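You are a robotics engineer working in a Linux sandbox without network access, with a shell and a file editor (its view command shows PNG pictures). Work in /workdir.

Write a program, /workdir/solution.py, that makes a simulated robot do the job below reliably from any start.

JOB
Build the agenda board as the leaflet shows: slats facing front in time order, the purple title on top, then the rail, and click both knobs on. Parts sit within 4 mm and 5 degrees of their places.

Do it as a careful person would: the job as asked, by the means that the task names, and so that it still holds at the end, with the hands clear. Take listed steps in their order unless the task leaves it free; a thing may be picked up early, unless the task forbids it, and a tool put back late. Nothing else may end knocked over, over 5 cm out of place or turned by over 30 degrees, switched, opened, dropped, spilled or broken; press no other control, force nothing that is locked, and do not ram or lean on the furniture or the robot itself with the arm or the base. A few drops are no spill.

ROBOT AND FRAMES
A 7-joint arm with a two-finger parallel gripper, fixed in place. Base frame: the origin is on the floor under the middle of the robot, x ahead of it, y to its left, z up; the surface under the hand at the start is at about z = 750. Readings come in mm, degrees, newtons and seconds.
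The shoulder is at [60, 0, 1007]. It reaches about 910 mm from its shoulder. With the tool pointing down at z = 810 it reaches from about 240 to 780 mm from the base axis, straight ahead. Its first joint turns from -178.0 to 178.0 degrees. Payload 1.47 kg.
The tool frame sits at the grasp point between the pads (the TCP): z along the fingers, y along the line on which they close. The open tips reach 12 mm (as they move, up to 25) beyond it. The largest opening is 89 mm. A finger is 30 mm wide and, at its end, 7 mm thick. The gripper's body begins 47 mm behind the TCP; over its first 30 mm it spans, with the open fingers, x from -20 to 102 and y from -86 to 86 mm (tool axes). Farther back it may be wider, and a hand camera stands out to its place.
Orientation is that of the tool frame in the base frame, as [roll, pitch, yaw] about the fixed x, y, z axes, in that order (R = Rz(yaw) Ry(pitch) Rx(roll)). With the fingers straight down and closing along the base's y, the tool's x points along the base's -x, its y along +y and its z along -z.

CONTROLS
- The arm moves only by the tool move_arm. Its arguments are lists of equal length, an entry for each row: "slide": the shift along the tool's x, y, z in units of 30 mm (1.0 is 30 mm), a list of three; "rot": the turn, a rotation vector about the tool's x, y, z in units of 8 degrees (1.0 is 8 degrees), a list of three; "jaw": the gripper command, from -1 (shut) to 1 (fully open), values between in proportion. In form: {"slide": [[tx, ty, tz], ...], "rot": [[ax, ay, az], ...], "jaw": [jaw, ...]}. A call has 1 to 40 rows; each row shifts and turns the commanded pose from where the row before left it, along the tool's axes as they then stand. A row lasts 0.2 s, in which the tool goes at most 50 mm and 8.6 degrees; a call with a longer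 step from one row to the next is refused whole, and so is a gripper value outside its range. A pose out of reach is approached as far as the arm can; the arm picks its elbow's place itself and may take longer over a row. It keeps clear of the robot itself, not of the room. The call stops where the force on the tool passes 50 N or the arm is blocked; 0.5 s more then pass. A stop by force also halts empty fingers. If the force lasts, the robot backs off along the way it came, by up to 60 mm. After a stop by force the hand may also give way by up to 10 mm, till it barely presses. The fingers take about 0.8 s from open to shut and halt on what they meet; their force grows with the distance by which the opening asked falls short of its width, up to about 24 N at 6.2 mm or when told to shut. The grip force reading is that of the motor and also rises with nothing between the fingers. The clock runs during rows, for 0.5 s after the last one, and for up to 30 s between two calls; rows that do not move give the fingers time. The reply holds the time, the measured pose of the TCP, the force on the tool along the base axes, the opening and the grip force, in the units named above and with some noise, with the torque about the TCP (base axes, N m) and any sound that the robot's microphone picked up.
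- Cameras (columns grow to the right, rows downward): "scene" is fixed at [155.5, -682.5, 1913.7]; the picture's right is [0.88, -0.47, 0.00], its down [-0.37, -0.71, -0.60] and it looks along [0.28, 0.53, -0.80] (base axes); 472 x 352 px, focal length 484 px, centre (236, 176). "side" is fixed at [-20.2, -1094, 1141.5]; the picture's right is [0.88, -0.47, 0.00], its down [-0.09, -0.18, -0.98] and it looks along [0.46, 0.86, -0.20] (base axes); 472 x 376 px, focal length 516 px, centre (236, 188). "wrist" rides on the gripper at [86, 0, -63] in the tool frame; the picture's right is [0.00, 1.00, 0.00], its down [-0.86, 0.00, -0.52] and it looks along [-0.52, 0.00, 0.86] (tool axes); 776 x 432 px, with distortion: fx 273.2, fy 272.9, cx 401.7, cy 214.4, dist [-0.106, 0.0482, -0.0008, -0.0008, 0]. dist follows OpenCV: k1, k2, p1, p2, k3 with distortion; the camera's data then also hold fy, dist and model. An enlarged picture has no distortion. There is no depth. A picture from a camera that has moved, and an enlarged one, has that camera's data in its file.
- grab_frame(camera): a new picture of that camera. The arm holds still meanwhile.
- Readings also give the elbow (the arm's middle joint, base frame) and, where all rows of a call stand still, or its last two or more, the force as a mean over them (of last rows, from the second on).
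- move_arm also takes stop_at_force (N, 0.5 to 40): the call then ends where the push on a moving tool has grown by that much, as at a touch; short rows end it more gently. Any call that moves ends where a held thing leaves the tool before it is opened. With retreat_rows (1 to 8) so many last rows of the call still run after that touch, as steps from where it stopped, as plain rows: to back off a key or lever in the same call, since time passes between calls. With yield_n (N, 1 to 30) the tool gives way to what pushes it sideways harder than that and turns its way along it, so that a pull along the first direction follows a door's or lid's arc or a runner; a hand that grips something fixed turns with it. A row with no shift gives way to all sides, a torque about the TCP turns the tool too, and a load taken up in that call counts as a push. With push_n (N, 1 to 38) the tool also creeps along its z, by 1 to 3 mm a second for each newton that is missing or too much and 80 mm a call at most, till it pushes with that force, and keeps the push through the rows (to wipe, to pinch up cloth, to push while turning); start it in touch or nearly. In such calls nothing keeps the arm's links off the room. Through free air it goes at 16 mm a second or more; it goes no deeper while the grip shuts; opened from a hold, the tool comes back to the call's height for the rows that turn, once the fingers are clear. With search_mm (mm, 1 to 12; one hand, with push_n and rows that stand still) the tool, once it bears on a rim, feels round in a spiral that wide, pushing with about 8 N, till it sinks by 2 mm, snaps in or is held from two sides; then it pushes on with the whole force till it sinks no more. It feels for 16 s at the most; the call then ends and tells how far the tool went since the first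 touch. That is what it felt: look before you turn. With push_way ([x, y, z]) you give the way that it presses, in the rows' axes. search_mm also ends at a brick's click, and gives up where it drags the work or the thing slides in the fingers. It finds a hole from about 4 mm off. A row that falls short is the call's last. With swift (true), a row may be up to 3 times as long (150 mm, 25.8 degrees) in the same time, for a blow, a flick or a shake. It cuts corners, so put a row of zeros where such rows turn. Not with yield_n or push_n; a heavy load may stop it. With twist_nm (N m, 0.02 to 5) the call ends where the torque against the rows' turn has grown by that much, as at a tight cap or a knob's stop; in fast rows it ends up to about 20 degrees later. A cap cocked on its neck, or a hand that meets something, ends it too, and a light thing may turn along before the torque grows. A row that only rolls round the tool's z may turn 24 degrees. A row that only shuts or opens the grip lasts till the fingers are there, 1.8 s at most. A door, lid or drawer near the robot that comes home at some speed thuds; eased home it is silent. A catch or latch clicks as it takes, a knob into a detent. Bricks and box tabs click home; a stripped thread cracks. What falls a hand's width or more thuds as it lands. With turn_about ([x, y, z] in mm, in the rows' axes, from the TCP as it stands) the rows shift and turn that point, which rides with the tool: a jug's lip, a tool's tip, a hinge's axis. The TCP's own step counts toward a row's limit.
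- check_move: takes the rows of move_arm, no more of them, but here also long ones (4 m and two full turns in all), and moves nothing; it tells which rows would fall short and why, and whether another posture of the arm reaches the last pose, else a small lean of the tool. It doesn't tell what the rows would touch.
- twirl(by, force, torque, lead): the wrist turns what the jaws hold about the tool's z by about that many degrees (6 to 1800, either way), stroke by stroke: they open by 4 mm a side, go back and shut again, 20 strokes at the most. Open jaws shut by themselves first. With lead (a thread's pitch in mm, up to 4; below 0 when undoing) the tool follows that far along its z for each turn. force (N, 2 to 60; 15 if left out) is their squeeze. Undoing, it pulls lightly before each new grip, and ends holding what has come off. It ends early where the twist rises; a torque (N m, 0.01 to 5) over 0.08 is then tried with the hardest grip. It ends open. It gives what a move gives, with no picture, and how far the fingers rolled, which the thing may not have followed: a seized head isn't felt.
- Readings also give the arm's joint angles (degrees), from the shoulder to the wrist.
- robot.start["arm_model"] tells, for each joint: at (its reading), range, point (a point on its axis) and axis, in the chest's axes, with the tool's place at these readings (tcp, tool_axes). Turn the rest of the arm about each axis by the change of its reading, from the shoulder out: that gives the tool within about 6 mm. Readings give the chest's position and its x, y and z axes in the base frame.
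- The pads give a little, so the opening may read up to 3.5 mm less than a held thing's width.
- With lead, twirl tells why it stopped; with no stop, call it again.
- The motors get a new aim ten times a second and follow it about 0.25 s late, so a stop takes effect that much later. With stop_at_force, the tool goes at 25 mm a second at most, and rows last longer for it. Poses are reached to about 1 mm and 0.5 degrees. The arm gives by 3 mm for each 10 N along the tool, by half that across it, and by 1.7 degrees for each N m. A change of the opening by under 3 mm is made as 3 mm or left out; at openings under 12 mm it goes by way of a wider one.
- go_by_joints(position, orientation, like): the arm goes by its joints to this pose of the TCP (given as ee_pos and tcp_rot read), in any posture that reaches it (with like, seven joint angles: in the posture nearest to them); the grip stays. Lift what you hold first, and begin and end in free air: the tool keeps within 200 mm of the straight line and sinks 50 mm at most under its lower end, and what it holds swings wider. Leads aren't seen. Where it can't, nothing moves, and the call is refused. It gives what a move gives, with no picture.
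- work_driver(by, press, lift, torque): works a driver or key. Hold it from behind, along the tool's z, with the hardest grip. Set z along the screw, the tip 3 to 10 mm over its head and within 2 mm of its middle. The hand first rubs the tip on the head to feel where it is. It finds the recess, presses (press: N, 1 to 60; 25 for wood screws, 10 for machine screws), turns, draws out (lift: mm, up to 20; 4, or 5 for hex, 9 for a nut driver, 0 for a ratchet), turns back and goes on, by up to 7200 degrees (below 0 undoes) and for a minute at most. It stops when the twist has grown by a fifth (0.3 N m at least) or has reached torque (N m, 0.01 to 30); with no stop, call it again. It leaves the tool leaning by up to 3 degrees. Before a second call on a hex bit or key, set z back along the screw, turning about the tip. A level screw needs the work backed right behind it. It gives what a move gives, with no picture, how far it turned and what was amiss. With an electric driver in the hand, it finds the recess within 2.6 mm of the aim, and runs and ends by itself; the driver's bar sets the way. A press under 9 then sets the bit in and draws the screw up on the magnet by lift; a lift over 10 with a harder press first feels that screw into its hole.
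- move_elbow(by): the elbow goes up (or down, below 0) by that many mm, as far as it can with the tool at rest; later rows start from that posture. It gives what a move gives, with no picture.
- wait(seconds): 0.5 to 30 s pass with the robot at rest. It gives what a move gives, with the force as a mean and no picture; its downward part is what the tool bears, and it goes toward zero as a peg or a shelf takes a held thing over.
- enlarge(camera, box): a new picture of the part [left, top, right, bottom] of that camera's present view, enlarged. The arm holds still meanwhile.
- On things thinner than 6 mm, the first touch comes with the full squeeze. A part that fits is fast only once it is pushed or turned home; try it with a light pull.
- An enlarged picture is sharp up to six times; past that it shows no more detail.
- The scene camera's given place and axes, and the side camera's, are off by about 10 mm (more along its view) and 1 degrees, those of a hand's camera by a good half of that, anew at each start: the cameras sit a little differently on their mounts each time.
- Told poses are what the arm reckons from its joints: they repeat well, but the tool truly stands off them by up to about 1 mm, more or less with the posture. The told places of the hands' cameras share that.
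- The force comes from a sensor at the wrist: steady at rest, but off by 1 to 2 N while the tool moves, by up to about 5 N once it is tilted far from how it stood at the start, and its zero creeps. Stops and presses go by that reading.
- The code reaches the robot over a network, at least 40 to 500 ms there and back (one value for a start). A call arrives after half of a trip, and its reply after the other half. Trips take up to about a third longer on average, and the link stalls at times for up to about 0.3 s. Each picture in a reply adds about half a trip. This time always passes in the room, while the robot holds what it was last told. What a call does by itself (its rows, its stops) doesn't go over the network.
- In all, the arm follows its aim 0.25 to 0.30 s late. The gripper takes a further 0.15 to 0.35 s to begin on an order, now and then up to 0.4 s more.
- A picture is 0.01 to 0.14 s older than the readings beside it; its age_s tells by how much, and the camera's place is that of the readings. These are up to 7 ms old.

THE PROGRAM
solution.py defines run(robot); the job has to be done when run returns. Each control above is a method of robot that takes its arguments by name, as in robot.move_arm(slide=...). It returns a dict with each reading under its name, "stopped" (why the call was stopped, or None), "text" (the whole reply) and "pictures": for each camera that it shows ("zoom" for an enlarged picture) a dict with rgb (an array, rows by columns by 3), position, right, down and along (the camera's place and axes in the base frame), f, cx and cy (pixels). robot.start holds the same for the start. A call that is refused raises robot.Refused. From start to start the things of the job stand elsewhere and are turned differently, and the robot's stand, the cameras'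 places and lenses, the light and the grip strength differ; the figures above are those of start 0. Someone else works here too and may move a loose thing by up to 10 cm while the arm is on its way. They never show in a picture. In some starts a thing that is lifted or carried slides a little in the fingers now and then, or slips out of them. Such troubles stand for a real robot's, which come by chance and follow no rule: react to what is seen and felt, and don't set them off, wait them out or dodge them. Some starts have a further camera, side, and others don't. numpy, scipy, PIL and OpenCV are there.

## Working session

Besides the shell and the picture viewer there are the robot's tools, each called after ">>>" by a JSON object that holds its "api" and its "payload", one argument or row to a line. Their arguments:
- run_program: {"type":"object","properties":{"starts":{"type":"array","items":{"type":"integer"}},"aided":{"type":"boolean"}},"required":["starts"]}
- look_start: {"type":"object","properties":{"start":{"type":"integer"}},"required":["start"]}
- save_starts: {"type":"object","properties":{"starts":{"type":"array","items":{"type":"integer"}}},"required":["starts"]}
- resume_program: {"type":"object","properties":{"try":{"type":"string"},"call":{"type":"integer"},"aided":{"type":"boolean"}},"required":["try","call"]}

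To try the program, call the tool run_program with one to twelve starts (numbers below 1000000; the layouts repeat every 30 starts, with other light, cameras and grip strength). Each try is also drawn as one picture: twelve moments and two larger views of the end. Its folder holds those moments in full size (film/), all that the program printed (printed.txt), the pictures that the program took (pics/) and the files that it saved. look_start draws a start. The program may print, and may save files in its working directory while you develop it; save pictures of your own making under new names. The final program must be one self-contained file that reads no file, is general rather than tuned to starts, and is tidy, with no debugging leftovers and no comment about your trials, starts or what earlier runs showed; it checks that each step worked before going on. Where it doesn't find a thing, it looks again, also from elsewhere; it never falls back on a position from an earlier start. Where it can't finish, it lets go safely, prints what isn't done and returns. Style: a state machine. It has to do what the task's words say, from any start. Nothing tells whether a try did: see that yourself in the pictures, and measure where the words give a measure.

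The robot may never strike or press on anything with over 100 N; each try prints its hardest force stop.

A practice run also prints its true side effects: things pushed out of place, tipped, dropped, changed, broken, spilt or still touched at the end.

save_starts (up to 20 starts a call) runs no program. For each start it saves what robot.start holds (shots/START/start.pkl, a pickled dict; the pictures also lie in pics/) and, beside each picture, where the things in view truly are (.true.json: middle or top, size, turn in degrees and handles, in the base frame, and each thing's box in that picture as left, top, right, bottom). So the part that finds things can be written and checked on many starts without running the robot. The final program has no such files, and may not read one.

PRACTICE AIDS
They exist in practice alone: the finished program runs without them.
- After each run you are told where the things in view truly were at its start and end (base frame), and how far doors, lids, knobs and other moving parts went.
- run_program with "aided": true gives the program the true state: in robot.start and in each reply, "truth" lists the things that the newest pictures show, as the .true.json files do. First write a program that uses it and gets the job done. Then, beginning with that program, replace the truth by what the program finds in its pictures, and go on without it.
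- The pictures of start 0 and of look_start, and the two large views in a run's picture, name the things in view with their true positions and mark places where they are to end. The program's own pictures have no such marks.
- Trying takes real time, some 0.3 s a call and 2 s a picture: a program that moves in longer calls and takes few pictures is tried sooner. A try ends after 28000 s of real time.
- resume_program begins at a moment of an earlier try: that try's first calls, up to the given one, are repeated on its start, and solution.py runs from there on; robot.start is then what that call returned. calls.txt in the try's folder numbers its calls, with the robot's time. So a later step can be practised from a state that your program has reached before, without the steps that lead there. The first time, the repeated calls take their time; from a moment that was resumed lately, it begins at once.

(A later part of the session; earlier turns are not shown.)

>>> {"api": "run_program", "payload": {
  "starts": [119,122,114,130,131,132,133,134,135,136,137,138]
}}

```text
start 119: the program ran to its end; ended at 621 s after 378 calls; force stops 0; side effects: none; picture: runs/030_start119/film.png
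truly, at the start (base frame, mm): agenda plinth middle [516.0, 20.0, 768.0], turned -93.0 degrees; grooved post middle [695.0, -174.0, 864.0], turned -61.0 degrees; grooved post middle [723.0, -226.0, 864.0], turned 119.0 degrees; blue slat middle [559.0, 344.0, 768.0], turned -78.0 degrees; teal slat middle [658.0, 365.0, 768.0], turned -78.0 degrees; green slat middle [492.0, 330.0, 768.0], turned -78.0 degrees; yellow slat middle [592.0, 351.0, 768.0], turned -78.0 degrees; orange slat middle [459.0, 323.0, 768.0], turned -78.0 degrees; red slat middle [625.0, 358.0, 768.0], turned -78.0 degrees; purple slat middle [525.0, 337.0, 768.0], turned -78.0 degrees; top rail middle [498.0, -273.0, 768.0], turned -98.0 degrees; black knob middle [569.0, -265.0, 763.0], turned 12.0 degrees; black knob middle [571.0, -336.0, 763.0], turned 101.0 degrees; rail rest middle [498.0, -273.0, 757.0], turned -98.0 degrees
truly, at the end (base frame, mm): agenda plinth middle [516.0, 20.0, 768.0], turned -93.0 degrees; grooved post middle [521.0, 126.0, 866.0], turned -93.0 degrees; grooved post middle [510.0, -85.0, 866.0], turned 87.0 degrees; blue slat middle [516.0, 19.0, 798.0], turned -93.0 degrees; teal slat middle [516.0, 20.0, 822.0], turned -93.0 degrees; green slat middle [516.0, 21.0, 846.0], turned -93.0 degrees; yellow slat middle [516.0, 20.0, 870.0], turned -93.0 degrees; orange slat middle [516.0, 20.0, 894.0], turned -93.0 degrees; red slat middle [516.0, 20.0, 918.0], turned -93.0 degrees; purple slat middle [516.0, 20.0, 942.0], turned -93.0 degrees; top rail middle [516.0, 20.0, 959.0], turned 87.0 degrees; black knob middle [510.0, -89.0, 976.0], turned -66.0 degrees; black knob middle [522.0, 130.0, 976.0], turned -142.0 degrees; rail rest middle [498.0, -273.0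, 757.0], turned -98.0 degrees; post block middle [709.0, -200.0, 768.0], turned -61.0 degrees
CHECK: the yellow doesn't show in its place
INSERT: the rail has slid in the fingers
The agenda board is built.

start 122: the program ran to its end; ended at 552 s after 342 calls; force stops 0; side effects: none; picture: runs/030_start122/film.png
truly, at the start (base frame, mm): agenda plinth middle [621.0, 288.0, 768.0], turned -177.0 degrees; grooved post middle [661.0, 163.0, 864.0], turned -54.0 degrees; grooved post middle [696.0, 115.0, 864.0], turned 126.0 degrees; blue slat middle [473.0, 511.0, 768.0], turned -113.0 degrees; teal slat middle [566.0, 471.0, 768.0], turned -113.0 degrees; green slat middle [410.0, 538.0, 768.0], turned -113.0 degrees; yellow slat middle [504.0, 497.0, 768.0], turned -113.0 degrees; orange slat middle [379.0, 551.0, 768.0], turned -113.0 degrees; red slat middle [535.0, 484.0, 768.0], turned -113.0 degrees; purple slat middle [441.0, 524.0, 768.0], turned -113.0 degrees; top rail middle [576.0, 19.0, 768.0], turned -90.0 degrees; black knob middle [682.0, 9.0, 763.0], turned 89.0 degrees; black knob middle [735.0, -103.0, 763.0], turned -110.0 degrees; rail rest middle [576.0, 19.0, 757.0], turned -90.0 degrees; post block middle [679.0, 139.0, 768.0], turned -54.0 degrees; red plug middle [598.0, -185.0, 756.0], turned -90.0 degrees
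truly, at the end (base frame, mm): agenda plinth middle [621.0, 288.0, 768.0], turned -177.0 degrees; grooved post middle [515.0, 282.0, 866.0], turned 3.0 degrees; grooved post middle [727.0, 294.0, 866.0], turned -177.0 degrees; blue slat middle [620.0, 288.0, 798.0], turned -177.0 degrees; teal slat middle [621.0, 288.0, 822.0], turned -177.0 degrees; green slat middle [621.0, 288.0, 846.0], turned -177.0 degrees; yellow slat middle [621.0, 288.0, 870.0], turned -177.0 degrees; orange slat middle [621.0, 288.0, 894.0], turned -177.0 degrees; red slat middle [621.0, 288.0, 918.0], turned -177.0 degrees; purple slat middle [622.0, 288.0, 942.0], turned -177.0 degrees; top rail middle [620.0, 289.0, 959.0], turned -177.0 degrees; black knob middle [731.0, 295.0, 976.0], turned 107.0 degrees; black knob middle [510.0, 282.0, 976.0], turned -46.0 degrees; slat rack middle [473.0, 511.0, 757.0], turned -113.0 degrees; post block middle [679.0, 139.0, 768.0], turned -54.0 degrees; rail rest middle [576.0, 19.0, 757.0], turned -90.0 degrees
The agenda board is built.

start 114: the program ran to its end; ended at 652 s after 343 calls; force stops 0; side effects: none; picture: runs/030_start114/film.png
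truly, at the start (base frame, mm): agenda plinth middle [443.0, 36.0, 768.0], turned -108.0 degrees; grooved post middle [621.0, -41.0, 864.0], turned -61.0 degrees; grooved post middle [651.0, -94.0, 864.0], turned 119.0 degrees; blue slat middle [482.0, 328.0, 768.0], turned -94.0 degrees; teal slat middle [584.0, 321.0, 768.0], turned -94.0 degrees; green slat middle [414.0, 333.0, 768.0], turned -94.0 degrees; yellow slat middle [516.0, 326.0, 768.0], turned -94.0 degrees; orange slat middle [380.0, 336.0, 768.0], turned -94.0 degrees; red slat middle [550.0, 323.0, 768.0], turned -94.0 degrees; purple slat middle [448.0, 331.0, 768.0], turned -94.0 degrees; top rail middle [477.0, -298.0, 768.0], turned -77.0 degrees; black knob middle [610.0, -276.0, 763.0], turned 85.0 degrees; black knob middle [615.0, -326.0, 763.0], turned 119.0 degrees; rail rest middle [477.0, -298.0, 757.0], turned -77.0 degrees; post block middle [636.0, -68.0, 768.0], turned -61.0 degrees
truly, at the end (base frame, mm): agenda plinth middle [443.0, 36.0, 768.0], turned -108.0 degrees; grooved post middle [410.0, -65.0, 866.0], turned 72.0 degrees; grooved post middle [474.0, 137.0, 866.0], turned -108.0 degrees; blue slat middle [442.0, 36.0, 798.0], turned -108.0 degrees; teal slat middle [443.0, 35.0, 822.0], turned -108.0 degrees; green slat middle [443.0, 37.0, 846.0], turned -108.0 degrees; yellow slat middle [443.0, 36.0, 870.0], turned -108.0 degrees; orange slat middle [442.0, 36.0, 894.0], turned -107.0 degrees; red slat middle [443.0, 36.0, 918.0], turned -107.0 degrees; purple slat middle [443.0, 37.0, 942.0], turned -107.0 degrees; top rail middle [443.0, 36.0, 959.0], turned 73.0 degrees; black knob middle [476.0, 141.0, 976.0], turned -128.0 degrees; black knob middle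 [409.0, -69.0, 976.0], turned -138.0 degrees; post block middle [636.0, -68.0, 768.0], turned -60.0 degrees; rail rest middle [477.0, -298.0, 757.0], turned -77.0 degrees
ORIENT: the plinth's front doesn't show
ORIENT: the plinth's front doesn't show
The agenda board is built.

start 130: the program ran to its end; ended at 662 s after 355 calls; force stops 0; side effects: none; picture: runs/030_start130/film.png
truly, at the start (base frame, mm): agenda plinth middle [567.0, 172.0, 768.0], turned 3.0 degrees; grooved post middle [778.0, -57.0, 864.0], turned -114.0 degrees; grooved post middle [753.0, -112.0, 864.0], turned 66.0 degrees; blue slat middle [571.0, 355.0, 768.0], turned -91.0 degrees; teal slat middle [673.0, 353.0, 768.0], turned -91.0 degrees; green slat middle [503.0, 356.0, 768.0], turned -91.0 degrees; yellow slat middle [605.0, 354.0, 768.0], turned -91.0 degrees; orange slat middle [469.0, 356.0, 768.0], turned -91.0 degrees; red slat middle [639.0, 354.0, 768.0], turned -91.0 degrees; purple slat middle [537.0, 355.0, 768.0], turned -91.0 degrees; top rail middle [559.0, -197.0, 768.0], turned -86.0 degrees; black knob middle [725.0, -220.0, 763.0], turned 114.0 degrees; black knob middle [642.0, -304.0, 763.0], turned 113.0 degrees; rail rest middle [559.0, -197.0, 757.0], turned -86.0 degrees; post block middle [765.0, -85.0, 768.0], turned -114.0 degrees; red plug middle [598.0, -385.0, 756.0], turned -90.0 degrees
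truly, at the end (base frame, mm): agenda plinth middle [567.0, 172.0, 768.0], turned 3.0 degrees; grooved post middle [461.0, 167.0, 866.0], turned 2.0 degrees; grooved post middle [673.0, 176.0, 866.0], turned -177.0 degrees; blue slat middle [566.0, 172.0, 798.0], turned 3.0 degrees; teal slat middle [567.0, 171.0, 822.0], turned 3.0 degrees; green slat middle [567.0, 171.0, 846.0], turned 3.0 degrees; yellow slat middle [567.0, 172.0, 870.0], turned 2.0 degrees; orange slat middle [567.0, 172.0, 894.0], turned 2.0 degrees; red slat middle [567.0, 172.0, 918.0], turned 3.0 degrees; purple slat middle [567.0, 172.0, 942.0], turned 3.0 degrees; top rail middle [567.0, 171.0, 959.0], turned 3.0 degrees; black knob middle [677.0, 177.0, 976.0], turned 132.0 degrees; black knob middle [457.0, 167.0, 976.0], turned 145.0 degrees; rail rest middle [559.0, -197.0, 757.0], turned -86.0 degrees; slat rack middle [570.0, 355.0, 757.0], turned -91.0 degrees
The agenda board is built.

start 131: the program ran to its end; ended at 581 s after 316 calls; force stops 0; side effects: none; picture: runs/030_start131/film.png
truly, at the start (base frame, mm): agenda plinth middle [580.0, 23.0, 768.0], turned 179.0 degrees; grooved post middle [621.0, -119.0, 864.0], turned -70.0 degrees; grooved post middle [642.0, -175.0, 864.0], turned 110.0 degrees; blue slat middle [621.0, 351.0, 768.0], turned -92.0 degrees; teal slat middle [723.0, 347.0, 768.0], turned -92.0 degrees; green slat middle [553.0, 353.0, 768.0], turned -92.0 degrees; yellow slat middle [655.0, 349.0, 768.0], turned -92.0 degrees; orange slat middle [519.0, 354.0, 768.0], turned -92.0 degrees; red slat middle [689.0, 348.0, 768.0], turned -92.0 degrees; purple slat middle [587.0, 352.0, 768.0], turned -92.0 degrees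; top rail middle [430.0, -265.0, 768.0], turned -103.0 degrees; black knob middle [611.0, -304.0, 763.0], turned 98.0 degrees; black knob middle [602.0, -400.0, 763.0], turned 126.0 degrees
truly, at the end (base frame, mm): agenda plinth middle [580.0, 23.0, 768.0], turned 179.0 degrees; grooved post middle [474.0, 25.0, 866.0], turned -1.0 degrees; grooved post middle [686.0, 22.0, 866.0], turned 179.0 degrees; blue slat middle [581.0, 23.0, 798.0], turned 179.0 degrees; teal slat middle [581.0, 24.0, 822.0], turned 179.0 degrees; green slat middle [581.0, 23.0, 846.0], turned 179.0 degrees; yellow slat middle [581.0, 23.0, 870.0], turned 179.0 degrees; orange slat middle [581.0, 23.0, 894.0], turned 179.0 degrees; red slat middle [581.0, 23.0, 918.0], turned 179.0 degrees; purple slat middle [581.0, 23.0, 942.0], turned 179.0 degrees; top rail middle [579.0, 23.0, 959.0], turned -1.0 degrees; black knob middle [470.0, 25.0, 976.0], turned 127.0 degrees; black knob middle [690.0, 21.0, 976.0], turned 154.0 degrees; post block middle [632.0, -147.0, 768.0], turned -70.0 degrees
The agenda board is built.

start 132: the program ran to its end; ended at 537 s after 321 calls; force stops 0; side effects: none; picture: runs/030_start132/film.png
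truly, at the start (base frame, mm): agenda plinth middle [584.0, 53.0, 768.0], turned 146.0 degrees; grooved post middle [816.0, -168.0, 864.0], turned -124.0 degrees; grooved post middle [782.0, -217.0, 864.0], turned 56.0 degrees; blue slat middle [614.0, 303.0, 768.0], turned -88.0 degrees; teal slat middle [716.0, 306.0, 768.0], turned -88.0 degrees; green slat middle [546.0, 301.0, 768.0], turned -88.0 degrees; yellow slat middle [648.0, 304.0, 768.0], turned -88.0 degrees; orange slat middle [512.0, 300.0, 768.0], turned -88.0 degrees; red slat middle [682.0, 305.0, 768.0], turned -88.0 degrees; purple slat middle [580.0, 302.0, 768.0], turned -88.0 degrees; top rail middle [489.0, -212.0, 768.0], turned -97.0 degrees; black knob middle [589.0, -253.0, 763.0], turned 86.0 degrees; black knob middle [665.0, -393.0, 763.0], turned 1.0 degrees; slat rack middle [614.0, 303.0, 757.0], turned -88.0 degrees
truly, at the end (base frame, mm): agenda plinth middle [584.0, 53.0, 768.0], turned 146.0 degrees; grooved post middle [496.0, 112.0, 866.0], turned -34.0 degrees; grooved post middle [673.0, -6.0, 866.0], turned 146.0 degrees; blue slat middle [585.0, 53.0, 798.0], turned 146.0 degrees; teal slat middle [585.0, 53.0, 822.0], turned 146.0 degrees; green slat middle [584.0, 53.0, 846.0], turned 146.0 degrees; yellow slat middle [584.0, 53.0, 870.0], turned 146.0 degrees; orange slat middle [584.0, 53.0, 894.0], turned 146.0 degrees; red slat middle [585.0, 52.0, 918.0], turned 146.0 degrees; purple slat middle [585.0, 52.0, 942.0], turned 146.0 degrees; top rail middle [584.0, 54.0, 959.0], turned -34.0 degrees; black knob middle [493.0, 114.0, 976.0], turned 83.0 degrees; black knob middle [676.0, -8.0, 976.0], turned -3.0 degrees; slat rack middle [615.0, 303.0,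 757.0], turned -88.0 degrees
The agenda board is built.

start 133: the program ran to its end; ended at 543 s after 317 calls; force stops 0; side effects: none; picture: runs/030_start133/film.png
truly, at the start (base frame, mm): agenda plinth middle [634.0, 167.0, 768.0], turned -39.0 degrees; grooved post middle [649.0, -26.0, 864.0], turned -107.0 degrees; grooved post middle [631.0, -83.0, 864.0], turned 73.0 degrees; blue slat middle [546.0, 420.0, 768.0], turned -87.0 degrees; teal slat middle [648.0, 425.0, 768.0], turned -87.0 degrees; green slat middle [478.0, 417.0, 768.0], turned -87.0 degrees; yellow slat middle [580.0, 422.0, 768.0], turned -87.0 degrees; orange slat middle [444.0, 415.0, 768.0], turned -87.0 degrees; red slat middle [614.0, 423.0, 768.0], turned -87.0 degrees; purple slat middle [512.0, 418.0, 768.0], turned -87.0 degrees; top rail middle [460.0, -145.0, 768.0], turned -107.0 degrees; black knob middle [611.0, -197.0, 763.0], turned -71.0 degrees; black knob middle [715.0, -262.0, 763.0], turned 156.0 degrees; rail rest middle [460.0, -145.0, 757.0], turned -107.0 degrees; post block middle [640.0, -55.0, 768.0], turned -107.0 degrees
truly, at the end (base frame, mm): agenda plinth middle [634.0, 167.0, 768.0], turned -39.0 degrees; grooved post middle [717.0, 101.0, 866.0], turned 141.0 degrees; grooved post middle [551.0, 234.0, 866.0], turned -39.0 degrees; blue slat middle [635.0, 167.0, 798.0], turned -39.0 degrees; teal slat middle [634.0, 168.0, 822.0], turned -39.0 degrees; green slat middle [635.0, 167.0, 846.0], turned -39.0 degrees; yellow slat middle [634.0, 167.0, 870.0], turned -39.0 degrees; orange slat middle [635.0, 167.0, 894.0], turned -39.0 degrees; red slat middle [634.0, 167.0, 918.0], turned -39.0 degrees; purple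 slat middle [635.0, 167.0, 942.0], turned -39.0 degrees; top rail middle [634.0, 167.0, 959.0], turned -39.0 degrees; black knob middle [720.0, 99.0, 976.0], turned -96.0 degrees; black knob middle [547.0, 237.0, 976.0], turned 132.0 degrees; post block middle [640.0, -55.0, 768.0], turned -107.0 degrees; slat rack middle [547.0, 420.0, 757.0], turned -88.0 degrees; rail rest middle [460.0, -145.0, 757.0], turned -107.0 degrees
The agenda board is built.

start 134: the program ran to its end; ended at 525 s after 233 calls; force stops 0; side effects: none; picture: runs/030_start134/film.png
truly, at the start (base frame, mm): agenda plinth middle [507.0, 232.0, 768.0], turned 61.0 degrees; grooved post middle [720.0, 11.0, 864.0], turned -84.0 degrees; grooved post middle [726.0, -49.0, 864.0], turned 96.0 degrees; blue slat middle [492.0, 528.0, 768.0], turned -88.0 degrees; teal slat middle [594.0, 532.0, 768.0], turned -88.0 degrees; green slat middle [424.0, 525.0, 768.0], turned -88.0 degrees; yellow slat middle [526.0, 529.0, 768.0], turned -88.0 degrees; orange slat middle [390.0, 523.0, 768.0], turned -88.0 degrees; red slat middle [560.0, 531.0, 768.0], turned -88.0 degrees; purple slat middle [458.0, 526.0, 768.0], turned -88.0 degrees; top rail middle [559.0, -107.0, 768.0], turned -93.0 degrees; black knob middle [695.0, -120.0, 763.0], turned -66.0 degrees; black knob middle [691.0, -213.0, 763.0], turned 100.0 degrees
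truly, at the end (base frame, mm): agenda plinth middle [507.0, 232.0, 768.0], turned 61.0 degrees; grooved post middle [456.0, 139.0, 866.0], turned 61.0 degrees; grooved post middle [558.0, 325.0, 866.0], turned -119.0 degrees; blue slat middle [507.0, 233.0, 798.0], turned 61.0 degrees; teal slat middle [586.0, 515.0, 767.0], turned -87.0 degrees; green slat middle [424.0, 525.0, 768.0], turned -87.0 degrees; yellow slat middle [526.0, 529.0, 768.0], turned -87.0 degrees; orange slat middle [390.0, 523.0, 768.0], turned -87.0 degrees; red slat middle [560.0, 530.0, 768.0], turned -87.0 degrees; purple slat middle [458.0, 526.0, 768.0], turned -87.0 degrees; top rail middle [559.0, -107.0, 768.0], turned -93.0 degrees; black knob middle [695.0, -120.0, 763.0], turned -66.0 degrees; black knob middle [691.0, -213.0, 763.0], turned 100.0 degrees; slat rack middle [492.0, 528.0, 757.0], turned -87.0 degrees; agenda board leaflet middle [876.0, 428.0, 883.0], turned -94.0 degrees
GAUGE: the teal slipped out
PICK: the hand did not get to the teal
PICK: the hand did not get to the teal
PICK: the hand did not get to the teal
PICK: there is no free route
PICK: the hand did not get to the teal
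PICK: the hand did not get to the teal
PICK: the hand did not get to the teal
PICK: there is no free route
PICK: the hand did not get to the teal
Not done: teal, green, yellow, orange, red, purple, rail, knob, knob

start 135: the program ran to its end; ended at 526 s after 316 calls; force stops 0; side effects: none; picture: runs/030_start135/film.png
truly, at the start (base frame, mm): agenda plinth middle [475.0, 38.0, 768.0], turned -175.0 degrees; grooved post middle [683.0, -101.0, 864.0], turned -104.0 degrees; grooved post middle [668.0, -159.0, 864.0], turned 76.0 degrees; blue slat middle [644.0, 281.0, 768.0], turned -97.0 degrees; teal slat middle [745.0, 270.0, 768.0], turned -97.0 degrees; green slat middle [576.0, 289.0, 768.0], turned -97.0 degrees; yellow slat middle [678.0, 277.0, 768.0], turned -97.0 degrees; orange slat middle [543.0, 293.0, 768.0], turned -97.0 degrees; red slat middle [712.0, 273.0, 768.0], turned -97.0 degrees; purple slat middle [610.0, 285.0, 768.0], turned -97.0 degrees; top rail middle [527.0, -316.0, 768.0], turned -102.0 degrees; black knob middle [740.0, -290.0, 763.0], turned 72.0 degrees; black knob middle [623.0, -252.0, 763.0], turned 102.0 degrees; rail rest middle [527.0, -316.0, 757.0], turned -102.0 degrees; post block middle [675.0, -130.0, 768.0], turned -104.0 degrees; red plug middle [598.0, -485.0, 756.0], turned -90.0 degrees
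truly, at the end (base frame, mm): agenda plinth middle [475.0, 38.0, 768.0], turned -175.0 degrees; grooved post middle [581.0, 48.0, 866.0], turned -175.0 degrees; grooved post middle [369.0, 29.0, 866.0], turned 5.0 degrees; blue slat middle [475.0, 38.0, 798.0], turned -175.0 degrees; teal slat middle [476.0, 38.0, 822.0], turned -175.0 degrees; green slat middle [475.0, 38.0, 846.0], turned -175.0 degrees; yellow slat middle [476.0, 38.0, 870.0], turned -175.0 degrees; orange slat middle [476.0, 38.0, 894.0], turned -175.0 degrees; red slat middle [476.0, 38.0, 918.0], turned -175.0 degrees; purple slat middle [476.0, 38.0, 942.0], turned -175.0 degrees; top rail middle [476.0, 38.0, 959.0], turned 5.0 degrees; black knob middle [365.0, 28.0, 976.0], turned 107.0 degrees; black knob middle [586.0, 48.0, 976.0], turned 138.0 degrees
The agenda board is built.

start 136: the program ran to its end; ended at 648 s after 375 calls; force stops 0; side effects: none; picture: runs/030_start136/film.png
truly, at the start (base frame, mm): agenda plinth middle [481.0, -1.0, 768.0], turned 4.0 degrees; grooved post middle [709.0, -272.0, 864.0], turned -129.0 degrees; grooved post middle [671.0, -319.0, 864.0], turned 51.0 degrees; blue slat middle [608.0, 244.0, 768.0], turned -103.0 degrees; teal slat middle [707.0, 220.0, 768.0], turned -103.0 degrees; green slat middle [542.0, 259.0, 768.0], turned -103.0 degrees; yellow slat middle [641.0, 236.0, 768.0], turned -103.0 degrees; orange slat middle [508.0, 267.0, 768.0], turned -103.0 degrees; red slat middle [674.0, 228.0, 768.0], turned -103.0 degrees; purple slat middle [575.0, 251.0, 768.0], turned -103.0 degrees; top rail middle [407.0, -289.0, 768.0], turned -119.0 degrees; black knob middle [657.0, -425.0, 763.0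], turned -45.0 degrees; black knob middle [557.0, -431.0, 763.0], turned 103.0 degrees; rail rest middle [407.0, -289.0, 757.0], turned -119.0 degrees; post block middle [690.0, -295.0, 768.0], turned -129.0 degrees
truly, at the end (base frame, mm): agenda plinth middle [481.0, -1.0, 768.0], turned 4.0 degrees; grooved post middle [375.0, -8.0, 866.0], turned 4.0 degrees; grooved post middle [587.0, 7.0, 866.0], turned -176.0 degrees; blue slat middle [480.0, 0.0, 798.0], turned 4.0 degrees; teal slat middle [482.0, 0.0, 822.0], turned 4.0 degrees; green slat middle [481.0, -1.0, 846.0], turned 4.0 degrees; yellow slat middle [482.0, -1.0, 870.0], turned 4.0 degrees; orange slat middle [481.0, -1.0, 894.0], turned 4.0 degrees; red slat middle [481.0, 0.0, 918.0], turned 4.0 degrees; purple slat middle [481.0, -1.0, 942.0], turned 4.0 degrees; top rail middle [480.0, -1.0, 959.0], turned 4.0 degrees; black knob middle [371.0, -9.0, 976.0], turned 5.0 degrees; black knob middle [591.0, 7.0, 976.0], turned 168.0 degrees; rail rest middle [407.0, -289.0, 757.0], turned -119.0 degrees
PICK: the knob is no longer there
FIND: the knob was not found
The agenda board is built.

start 137: the program ran to its end; ended at 617 s after 332 calls; force stops 0; side effects: none; picture: runs/030_start137/film.png
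truly, at the start (base frame, mm): agenda plinth middle [503.0, 157.0, 768.0], turned -172.0 degrees; grooved post middle [613.0, -106.0, 864.0], turned -91.0 degrees; grooved post middle [612.0, -166.0, 864.0], turned 89.0 degrees; blue slat middle [600.0, 416.0, 768.0], turned -55.0 degrees; teal slat middle [684.0, 475.0, 768.0], turned -55.0 degrees; green slat middle [544.0, 377.0, 768.0], turned -55.0 degrees; yellow slat middle [628.0, 436.0, 768.0], turned -55.0 degrees; orange slat middle [516.0, 358.0, 768.0], turned -55.0 degrees; red slat middle [656.0, 455.0, 768.0], turned -55.0 degrees; purple slat middle [572.0, 397.0, 768.0], turned -55.0 degrees; top rail middle [518.0, -88.0, 768.0], turned -81.0 degrees; black knob middle [677.0, -75.0, 763.0], turned 79.0 degrees; black knob middle [684.0, -227.0, 763.0], turned 26.0 degrees; slat rack middle [600.0, 416.0, 757.0], turned -55.0 degrees
truly, at the end (base frame, mm): agenda plinth middle [503.0, 157.0, 768.0], turned -172.0 degrees; grooved post middle [398.0, 142.0, 866.0], turned 8.0 degrees; grooved post middle [608.0, 172.0, 866.0], turned -172.0 degrees; blue slat middle [503.0, 157.0, 798.0], turned -172.0 degrees; teal slat middle [503.0, 157.0, 822.0], turned -172.0 degrees; green slat middle [503.0, 157.0, 846.0], turned -172.0 degrees; yellow slat middle [503.0, 157.0, 870.0], turned -172.0 degrees; orange slat middle [503.0, 157.0, 894.0], turned -172.0 degrees; red slat middle [503.0, 158.0, 918.0], turned -172.0 degrees; purple slat middle [504.0, 157.0, 942.0], turned -172.0 degrees; top rail middle [502.0, 157.0, 959.0], turned 8.0 degrees; black knob middle [394.0, 142.0, 976.0], turned 87.0 degrees; black knob middle [612.0, 173.0, 976.0], turned 49.0 degrees; rail rest middle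 [518.0, -88.0, 757.0], turned -81.0 degrees
FIND: the knob was not found
The agenda board is built.

start 138: the program ran to its end; ended at 670 s after 364 calls; force stops 0; side effects: none; picture: runs/030_start138/film.png
truly, at the start (base frame, mm): agenda plinth middle [616.0, 261.0, 768.0], turned -12.0 degrees; grooved post middle [749.0, 10.0, 864.0], turned -85.0 degrees; grooved post middle [755.0, -50.0, 864.0], turned 95.0 degrees; blue slat middle [500.0, 484.0, 768.0], turned -84.0 degrees; teal slat middle [601.0, 494.0, 768.0], turned -84.0 degrees; green slat middle [432.0, 478.0, 768.0], turned -84.0 degrees; yellow slat middle [533.0, 488.0, 768.0], turned -84.0 degrees; orange slat middle [398.0, 474.0, 768.0], turned -84.0 degrees; red slat middle [567.0, 491.0, 768.0], turned -84.0 degrees; purple slat middle [466.0, 481.0, 768.0], turned -84.0 degrees; top rail middle [483.0, -17.0, 768.0], turned -74.0 degrees; black knob middle [580.0, -8.0, 763.0], turned 122.0 degrees; black knob middle [543.0, -195.0, 763.0], turned 124.0 degrees; rail rest middle [483.0, -17.0, 757.0], turned -74.0 degrees; post block middle [752.0, -20.0, 768.0], turned -85.0 degrees; red plug middle [598.0, -285.0, 756.0], turned -90.0 degrees
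truly, at the end (base frame, mm): agenda plinth middle [616.0, 261.0, 768.0], turned -12.0 degrees; grooved post middle [512.0, 282.0, 866.0], turned -12.0 degrees; grooved post middle [720.0, 239.0, 866.0], turned 168.0 degrees; blue slat middle [617.0, 260.0, 798.0], turned -12.0 degrees; teal slat middle [616.0, 261.0, 822.0], turned -12.0 degrees; green slat middle [617.0, 260.0, 846.0], turned -12.0 degrees; yellow slat middle [617.0, 260.0, 870.0], turned -12.0 degrees; orange slat middle [616.0, 261.0, 894.0], turned -12.0 degrees; red slat middle [616.0, 261.0, 918.0], turned -12.0 degrees; purple slat middle [617.0, 261.0, 942.0], turned -12.0 degrees; top rail middle [616.0, 260.0, 959.0], turned -12.0 degrees; black knob middle [724.0, 238.0, 976.0], turned 125.0 degrees; black knob middle [508.0, 283.0, 976.0], turned 127.0 degrees; rail rest middle [483.0, -17.0, 757.0], turned -74.0 degrees; slat rack middle [500.0, 484.0, 757.0], turned -84.0 degrees; post block middle [752.0, -20.0, 768.0], turned -85.0 degrees
The agenda board is built.
```

```bash
cd /workdir && cat dev/sm.py | head -40; wc -l runs/030_start134/log.txt; ls runs/030_start134 | head -30; cd dev; python sm.py 030_start134 'teal' 120 | cut -c1-260
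```

```text
# compact story of a run: sm.py run [from-regex] [max lines]
import sys,re
txt=open(f'/workdir/runs/{sys.argv[1]}/log.txt').read().split('\n')
if len(sys.argv)>2: txt=txt[next(i for i,l in enumerate(txt) if re.search(sys.argv[2],l)):]
out=[];cur='';best=None;tr=None
def flush():
    global best,tr,cur
    if best: cur+=f' {best[1]}={best[0]:.2f}@{best[2]}'
    if tr: cur+=f' T{tr}'
    best=tr=None
for l in txt:
    if l.startswith('=='):
        flush(); s=l.split()[1]
        if s in('FIND','SURVEY') and len(cur)>60: out.append(cur); cur=''
        if s not in('RECOVER','PLAN'): cur+=' '+s[:4].lower()
    m=re.match(r'  (L\d+)_(\w+) sup ([\d.]+) .* at \[(.*?)\] r\[(.*?)\]',l)
    if m and (not best or float(m[3])>best[0]) and cur.split()[-1]=='find':
        from scipy.spatial.transform import Rotation as R; import numpy as np
        p=[round(float(x)) for x in m[4].split()]; r=R.from_euler('xyz',[float(x) for x in m[5].split()],degrees=True).as_matrix()
        best=(float(m[3]),m[1],f'{p[0]},{p[1]},{p[2]} t{np.degrees(np.arccos(np.clip(r[2,2],-1,1))):.0f}')
    m=re.match(r'\s+truth (.*) \((.*)\) (\S+) (\S+)',l)
    if m and ('knob' in m[1] or len(sys.argv)>4) and cur.split()[-1:] in(['find'],['surv']): tr=f"({m[2].replace('.0','').replace(' ','')}) t{m[4]}"
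    if l.startswith('!!'): flush(); cur+=' !'+l[11:].split(' ',1)[1][:34]+'!'
    if l.startswith(('DROPPED','OUTCOME')): flush(); cur+=' '+' '.join(l.split()[:2])
    if '??' in l and 'leant' in l: cur+=' LEANT'
out.append(cur); print('\n'.join(out[:int(sys.argv[3]) if len(sys.argv)>3 else 99]))
805 runs/030_start134/log.txt
L001_PLINTH.jpg
L001_PLINTH.pkl
L002_PLINTH.jpg
L002_PLINTH.pkl
L003_PLINTH.jpg
L003_PLINTH.pkl
L004_PLINTH.jpg
L004_PLINTH.pkl
L005_PLINTH.jpg
L005_PLINTH.pkl
L006_PLINTH.jpg
L006_PLINTH.pkl
L007_PLINTH.jpg
L007_PLINTH.pkl
L008_PLINTH.jpg
L008_PLINTH.pkl
L009_POST.jpg
L009_POST.pkl
L010_POST.jpg
L010_POST.pkl
L011_POST.jpg
L011_POST.pkl
L012_POST.jpg
L012_POST.pkl
L013_POST.jpg
L013_POST.pkl
L014_POST.jpg
L014_POST.pkl
L015_POST.jpg
L015_POST.pkl
 find L009=0.85@725,-48,756 t0 pick gaug carr inse rele chec find pick gaug carr inse rele chec
 find orie find L029=0.97@491,529,756 t0 pick gaug carr inse rele chec
 find L036=0.97@592,533,755 t0 pick gaug !the teal slipped out!
 surv find L052=0.86@595,534,766 t89 drag find L068=0.98@596,516,767 t89 pick !the hand did not get to the teal!
 find L081=1.00@596,516,767 t89 pick !the hand did not get to the teal!
 find L102=0.98@596,517,767 t89 pick !the hand did not get to the teal!
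 find L123=0.86@597,517,766 t89 pick !there is no free route!
 find L143=0.95@596,516,767 t89 pick !the hand did not get to the teal!
 find L164=0.95@596,516,767 t89 pick !the hand did not get to the teal!
 find L185=1.00@596,516,767 t89 pick !the hand did not get to the teal!
 find L206=0.92@597,516,767 t89 pick !there is no free route!
 find L226=0.98@597,516,767 t89 pick !the hand did not get to the teal! fini
```

View /workdir/runs/030_start134/film.png

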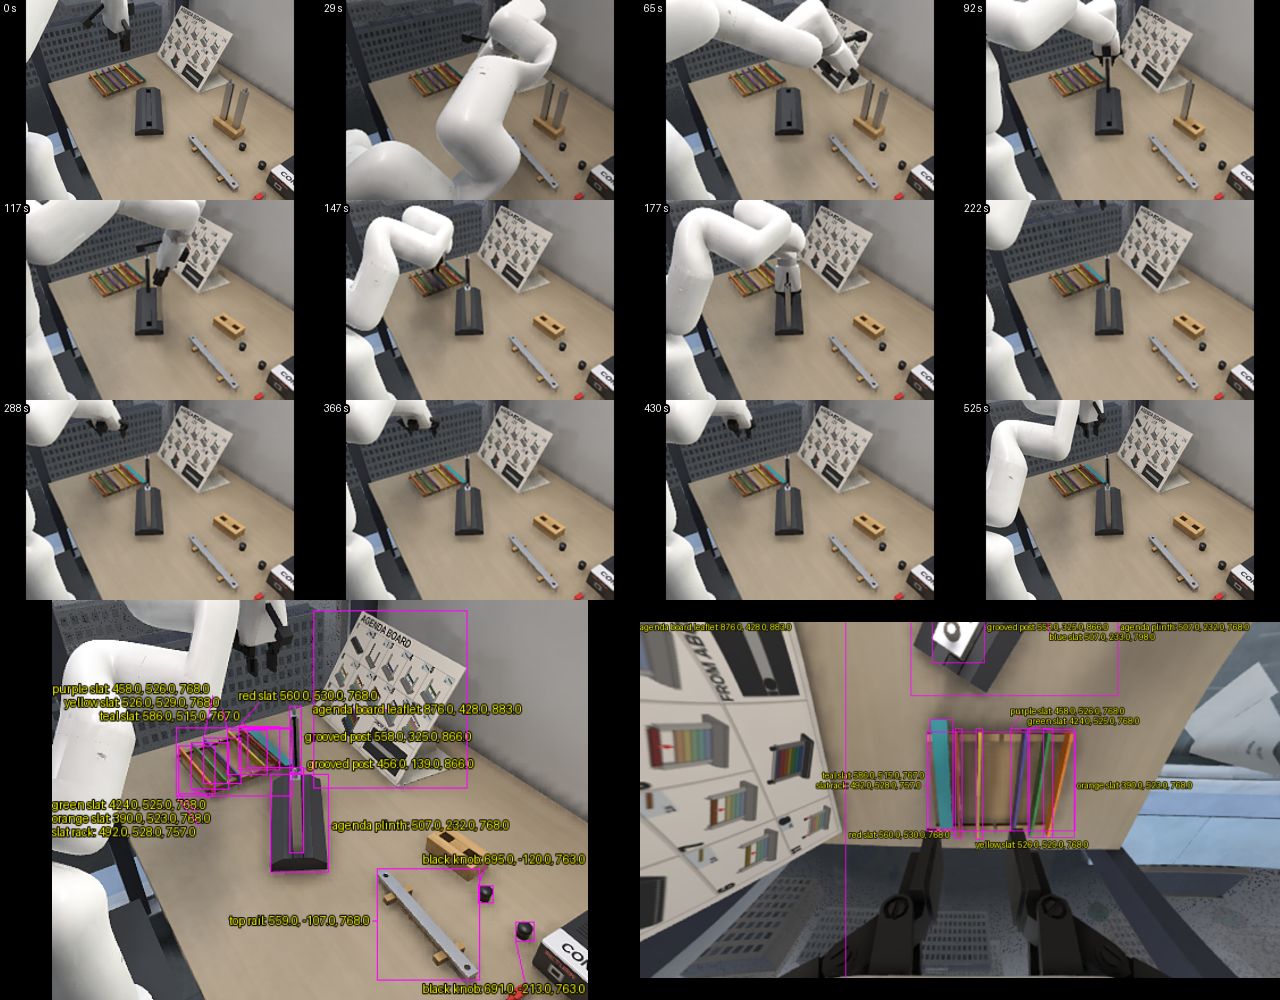

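```bash
cd /workdir && awk '/slipped out/{f=1} f' runs/030_start134/log.txt | grep -v '^  L[0-9]' | cut -c1-230 | head -150
```

```text
!! TROUBLE GAUGE the teal slipped out
== RECOVER teal call 108 real 281
   #109 205.0 move1  [589.6, 532.9, 822.1] [171.8, -7.9, 93.7] F[0.2, -0.1, 0.2] w19.9 j[42, 61, 7, 51, -6, 57, -46] e[265, 192, 1104]  
   #110 206.2 move2  [590.1, 533.0, 849.7] [171.8, -7.9, 93.6] F[0.6, -0.1, -0.2] w19.9 j[42, 60, 7, 49, -6, 60, -46] e[264, 191, 1110]  
== SURVEY teal call 110 real 282
   #111 207.8 move1  [589.8, 533.4, 850.3] [171.8, -7.9, 93.7] F[0.1, -0.4, 0.0] w88.3 j[42, 60, 7, 49, -6, 60, -46] e[263, 191, 1110]  
  route [array([581., 524., 959.]), array([ 522., -305., 1164.])] 0.1s
   #112 209.9 move3  [580.6, 524.2, 958.7] [171.8, -7.9, 93.7] F[-0.1, -0.1, 0.1] w88.3 j[42, 54, 8, 41, -6, 74, -46] e[254, 185, 1136]  
   #113 215.0 move22  [522.0, -305.0, 1163.6] [179.9, -28.3, -33.4] F[0.8, 0.2, -0.8] w88.3 j[-3, -7, -28, 102, -5, 56, 3] e[69, -25, 1303]  
   #114 grab_frame  (432, 776, 3) f273.2
  route [array([ 357.,   26., 1162.])] 0.0s
   #115 218.6 move10  [357.7, 26.4, 1162.8] [-179.8, -30.1, 4.9] F[0.6, 0.2, -0.6] w88.3 j[11, -57, -3, 138, -4, 69, 4] e[-154, -43, 1210]  
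   #116 grab_frame  (432, 776, 3) f273.2
  route [array([ 523.,  371., 1164.])] 0.0s
   #117 222.2 move10  [524.2, 370.1, 1165.3] [-179.9, -27.6, 38.6] F[0.1, -0.2, -0.1] w88.3 j[25, 2, 14, 92, -1, 58, 0] e[112, 38, 1298]  
   #118 grab_frame  (432, 776, 3) f273.2
  spot metal (559,-106,88) (555,-208,88) (562,-4,88) (864,-445,83) (949,207,178) 3.6s
  spot black (691,-211,0) (697,-118,0) (667,-463,0) (763,-466,0) (799,-406,0) 0.5s
  spot teal (582,532,95) (586,613,83) (597,453,106) (572,374,80) (560,689,103) 1.5s
  spot teal (581,524,92) (578,605,92) (583,443,92) (557,688,103) (606,361,103) 1.4s
  spot green (425,520,92) (427,439,92) (428,608,83) (430,358,92) (399,691,103) 1.4s
  spot yellow (524,517,92) (526,436,92) (522,598,92) (673,-502,86) (741,-552,20) 1.5s
  spot orange (392,513,92) (390,594,92) (394,432,92) (730,-46,95) (724,35,95) 1.5s
  spot red (560,527,92) (562,446,92) (548,621,100) (603,-279,169) (523,-263,169) 1.4s
  spot purple (458,527,92) (460,446,92) (455,608,92) (462,365,92) (434,702,103) 1.4s
== FIND teal call 118 real 311
  route [array([ 544.,  400., 1116.]), array([ 566.,  419., 1066.])] 0.0s
   #119 237.9 move4  [544.1, 399.1, 1117.9] [-179.8, -3.4, 39.6] F[0.0, 0.0, -0.1] w88.3 j[34, 38, 14, 39, -9, 100, 3] e[237, 133, 1206]  
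   #120 239.1 move2  [566.3, 418.2, 1067.2] [-179.8, -3.3, 39.6] F[0.2, 0.2, -0.5] w88.3 j[34, 43, 13, 40, -9, 95, 3] e[250, 143, 1186]  
   #121 enlarge [227, 0, 440, 147] (436, 776, 3) f749.2
  route [array([ 445.,  493., 1037.])] 0.0s
   #122 241.8 move5  [445.8, 493.4, 1037.7] [-179.9, -29.9, 52.0] F[-0.1, -0.3, 0.3] w88.3 j[32, 9, 20, 107, -5, 35, 3] e[129, 66, 1289]  
   #123 enlarge [392, 65, 547, 235] (436, 776, 3) f667.9
  contrast 0.61
  contrast 0.5
  contrast 0.99
  contrast 1.0
  contrast 1.0
  print 0.0
  print 0.0
  print 0.026
  print 0.02
  print 0.0
  print 0.0
  print 0.026
  print 0.02
== PLAN teal call 123 real 332
   #124 grab_frame  (432, 776, 3) f273.2
== DRAG teal call 124 real 338
   #125 grab_frame  (432, 776, 3) f273.2
   #126 259.0 move1  [445.8, 493.3, 1037.7] [-179.9, -29.9, 52.0] F[-0.3, -0.3, 0.2] w0.0 j[32, 9, 20, 107, -5, 35, 3] e[129, 66, 1289]  
  route [array([597., 457., 825.])] 0.0s
   #127 262.6 move14  [597.5, 456.2, 825.0] [179.8, -4.7, -30.0] F[0.1, -0.3, -0.2] w0.0 j[40, 58, 3, 53, -7, 68, 74] e[268, 181, 1119]  
   #128 265.8 move17 3 [598.0, 456.9, 796.0] [179.8, -4.8, -29.9] F[0.1, -0.2, 0.5] w0.0 j[40, 60, 2, 54, -8, 65, 75] e[271, 183, 1109]  stopped in row 13: the force on the tool changed by as much as was ask
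   #129 270.0 move14 15 [627.0, 404.8, 794.7] [179.8, -4.8, -29.9] F[0.1, 0.1, -0.1] w0.0 j[36, 56, 2, 61, -7, 61, 70] e[281, 161, 1126]  
   #130 271.0 move2  [627.1, 404.8, 825.7] [179.8, -4.8, -29.9] F[0.4, 0.0, -0.2] w0.0 j[36, 54, 2, 60, -7, 65, 70] e[277, 158, 1136]  
== FIND teal call 130 real 354
   #131 272.9 move1  [627.1, 405.0, 825.9] [179.8, -4.8, -29.9] F[0.4, 0.0, 0.1] w88.7 j[36, 54, 2, 59, -7, 65, 70] e[277, 158, 1136]  
  route [array([597., 450., 935.]), array([ 588.,  382., 1068.])] 0.0s
   #132 274.4 move4  [597.0, 449.5, 935.1] [179.8, -4.8, -29.9] F[0.3, -0.3, -0.5] w88.7 j[41, 55, 2, 40, -6, 84, 72] e[264, 178, 1131]  
   #133 276.9 move9  [588.8, 383.1, 1068.2] [179.8, -2.8, 35.9] F[0.2, -0.3, 0.3] w88.7 j[31, 43, 13, 40, -10, 95, 3] e[258, 131, 1187]  
   #134 enlarge [232, 0, 451, 158] (436, 776, 3) f699.7
  route [array([ 465.,  445., 1036.])] 0.0s
   #135 278.8 move5  [465.4, 444.7, 1037.5] [179.8, -30.9, 47.8] F[0.2, -0.2, 0.1] w88.7 j[27, 4, 21, 114, -3, 32, 2] e[111, 47, 1296]  
   #136 enlarge [381, 68, 546, 234] (436, 776, 3) f685.1
  contrast 0.34
  contrast 0.39
  contrast 1.0
  contrast 1.0
  contrast 1.0
  print 0.0
  print 0.0
  print 0.024
  print 0.021
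  print 0.0
  print 0.0
  print 0.024
  print 0.021
== PLAN teal call 136 real 369
   #137 grab_frame  (432, 776, 3) f273.2
  grasp [45.  26.5 12. ] r[ -90.    0. -180.] lean 0.0 direct False
== PICK teal call 137 real 377
   #138 291.2 move1  [465.2, 445.1, 1037.0] [180.0, -30.8, 47.7] F[-0.1, -0.5, -0.1] w35.9 j[27, 4, 21, 114, -2, 32, 2] e[112, 48, 1296]  
  route [array([583., 467., 877.]), array([587., 471., 827.])] 0.0s
   #139 294.1 move10  [582.7, 467.1, 877.1] [-178.4, 0.3, 92.8] F[0.0, -0.3, -0.2] w35.9 j[35, 61, 18, 40, -15, 82, -46] e[280, 174, 1105]  
   #140 295.2 move2  [587.2, 470.4, 826.4] [-178.4, 0.3, 92.7] F[0.3, -0.2, -0.3] w35.9 j[35, 65, 17, 41, -15, 77, -46] e[285, 177, 1087]  
   #141 enlarge [335, 0, 488, 261] (436, 776, 3) f434.8
  contrast 1.0
   #142 297.9 move8 4 [588.7, 470.8, 804.5] [-178.4, 0.2, 92.7] F[0.6, -0.1, 0.9] w35.9 j[35, 66, 17, 42, -15, 75, -46] e[288, 177, 1080]  stopped in row 8: the force on the tool changed by as much as was aske
!! TROUBLE PICK the hand did not get to the teal
== RECOVER teal call 142 real 383
   #143 299.0 move2  [587.6, 470.6, 826.5] [-178.5, 0.2, 92.7] F[0.2, -0.4, -0.3] w35.9 j[35, 65, 17, 41, -15, 77, -46] e[285, 177, 1087]  
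== FIND teal call 143 real 384
   #144 300.6 move1  [587.6, 470.5, 827.1] [-178.5, 0.2, 92.7] F[0.4, -0.2, -0.2] w88.7 j[35, 65, 17, 41, -15, 77, -46] e[285, 177, 1087]  
  route [array([572., 457., 937.]), array([ 569.,  412., 1067.])] 0.0s
   #145 302.0 move3  [573.0, 457.4, 937.0] [-178.6, 0.2, 92.7] F[0.2, 0.0, 0.2] w88.7 j[35, 55, 18, 40, -14, 88, -47] e[272, 167, 1132]  
   #146 304.4 move8  [569.8, 412.5, 1066.9] [-179.9, -3.1, 39.1] F[-0.1, 0.0, 0.0] w88.7 j[35, 43, 11, 39, -7, 95, 2] e[250, 143, 1185]  
   #147 enlarge [231, 0, 445, 162] (436, 776, 3) f683.4
  route [array([ 438.,  477., 1037.])] 0.0s
   #148 306.3 move5  [438.0, 476.1, 1036.8] [179.8, -29.8, 51.6] F[-0.1, -0.2, 0.1] w88.7 j[34, 5, 18, 111, -3, 34, 2] e[114, 56, 1294]  
   #149 enlarge [386, 61, 549, 237] (436, 776, 3) f644.4
  contrast 1.0
  contrast 0.45
  contrast 1.0
  contrast 1.0
  contrast 1.0
  print 0.0
  print 0.0
  print 0.025
  print 0.021
  print 0.0
  print 0.0
  print 0.025
  print 0.021
== PLAN teal call 149 real 400
   #150 grab_frame  (432, 776, 3) f273.2
  grasp [45.  26.5 12. ] r[90.  0.  0.] lean 0.0 direct False
== PICK teal call 150 real 408
   #151 319.4 move1  [438.4, 476.2, 1036.9] [179.9, -29.7, 51.6] F[0.0, -0.1, 0.1] w36.5 j[34, 5, 18, 111, -3, 34, 2] e[114, 56, 1294]  
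  route [array([584., 468., 878.]), array([587., 471., 828.])] 0.1s
   #152 324.5 move22  [583.9, 467.9, 877.6] [178.8, 0.1, -87.6] F[0.1, -0.1, 0.1] w36.5 j[42, 60, -1, 40, 2, 81, 129] e[269, 186, 1109]  
   #153 325.9 move2  [586.8, 470.2, 827.0] [178.7, 0.0, -87.5] F[0.2, -0.6, 0.0] w36.5 j[42, 62, -1, 44, 2, 75, 128] e[272, 189, 1097]  
   #154 enlarge [337, 111, 467, 261] (436, 776, 3) f780.4
  contrast 1.0
   #155 328.3 move8 4 [588.1, 472.0, 804.9] [178.8, 0.0, -87.4] F[0.1, -0.4, 0.0] w36.5 j[42, 64, -1, 44, 2, 73, 128] e[274, 191, 1087]  stopped in row 8: the force on the tool changed by as much as was aske
!! TROUBLE PICK the hand did not get to the teal
== RECOVER teal call 155 real 417
   #156 329.4 move2  [588.0, 471.6, 826.0] [178.8, 0.0, -87.5] F[0.1, -0.3, -0.1] w36.5 j[42, 63, -1, 43, 2, 75, 128] e[273, 190, 1092]  
== FIND teal call 156 real 418
   #157 331.0 move1  [588.1, 471.6, 826.1] [178.8, 0.0, -87.5] F[0.2, -0.3, 0.0] w88.7 j[42, 63, -1, 42, 2, 75, 128] e[273, 190, 1092]  
  route [array([ 569.,  412., 1067.])] 0.0s
   #158 335.2 move17  [569.6, 411.9, 1066.1] [-179.9, -3.4, 39.1] F[0.3, 0.1, 0.1] w88.7 j[32, 42, 17, 42, -12, 94, 4] e[251, 136, 1190]  
   #159 enlarge [231, 0, 445, 163] (436, 776, 3) f679.5
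  route [array([ 438.,  477., 1037.])] 0.0s
   #160 337.1 move5  [438.3, 476.0, 1035.7] [179.9, -30.0, 51.6] F[-0.2, -0.3, -0.7] w88.7 j[27, 5, 25, 111, -4, 34, 3] e[117, 54, 1294]  
   #161 enlarge [386, 61, 550, 238] (436, 776, 3) f640.9
  contrast 1.0
  contrast 0.29
  contrast 0.33
  contrast 1.0
  contrast 1.0
  contrast 1.0
  print 0.0
  print 0.0
  print 0.024
  print 0.02
  print 0.0
  print 0.0
  print 0.023
  print 0.02
```

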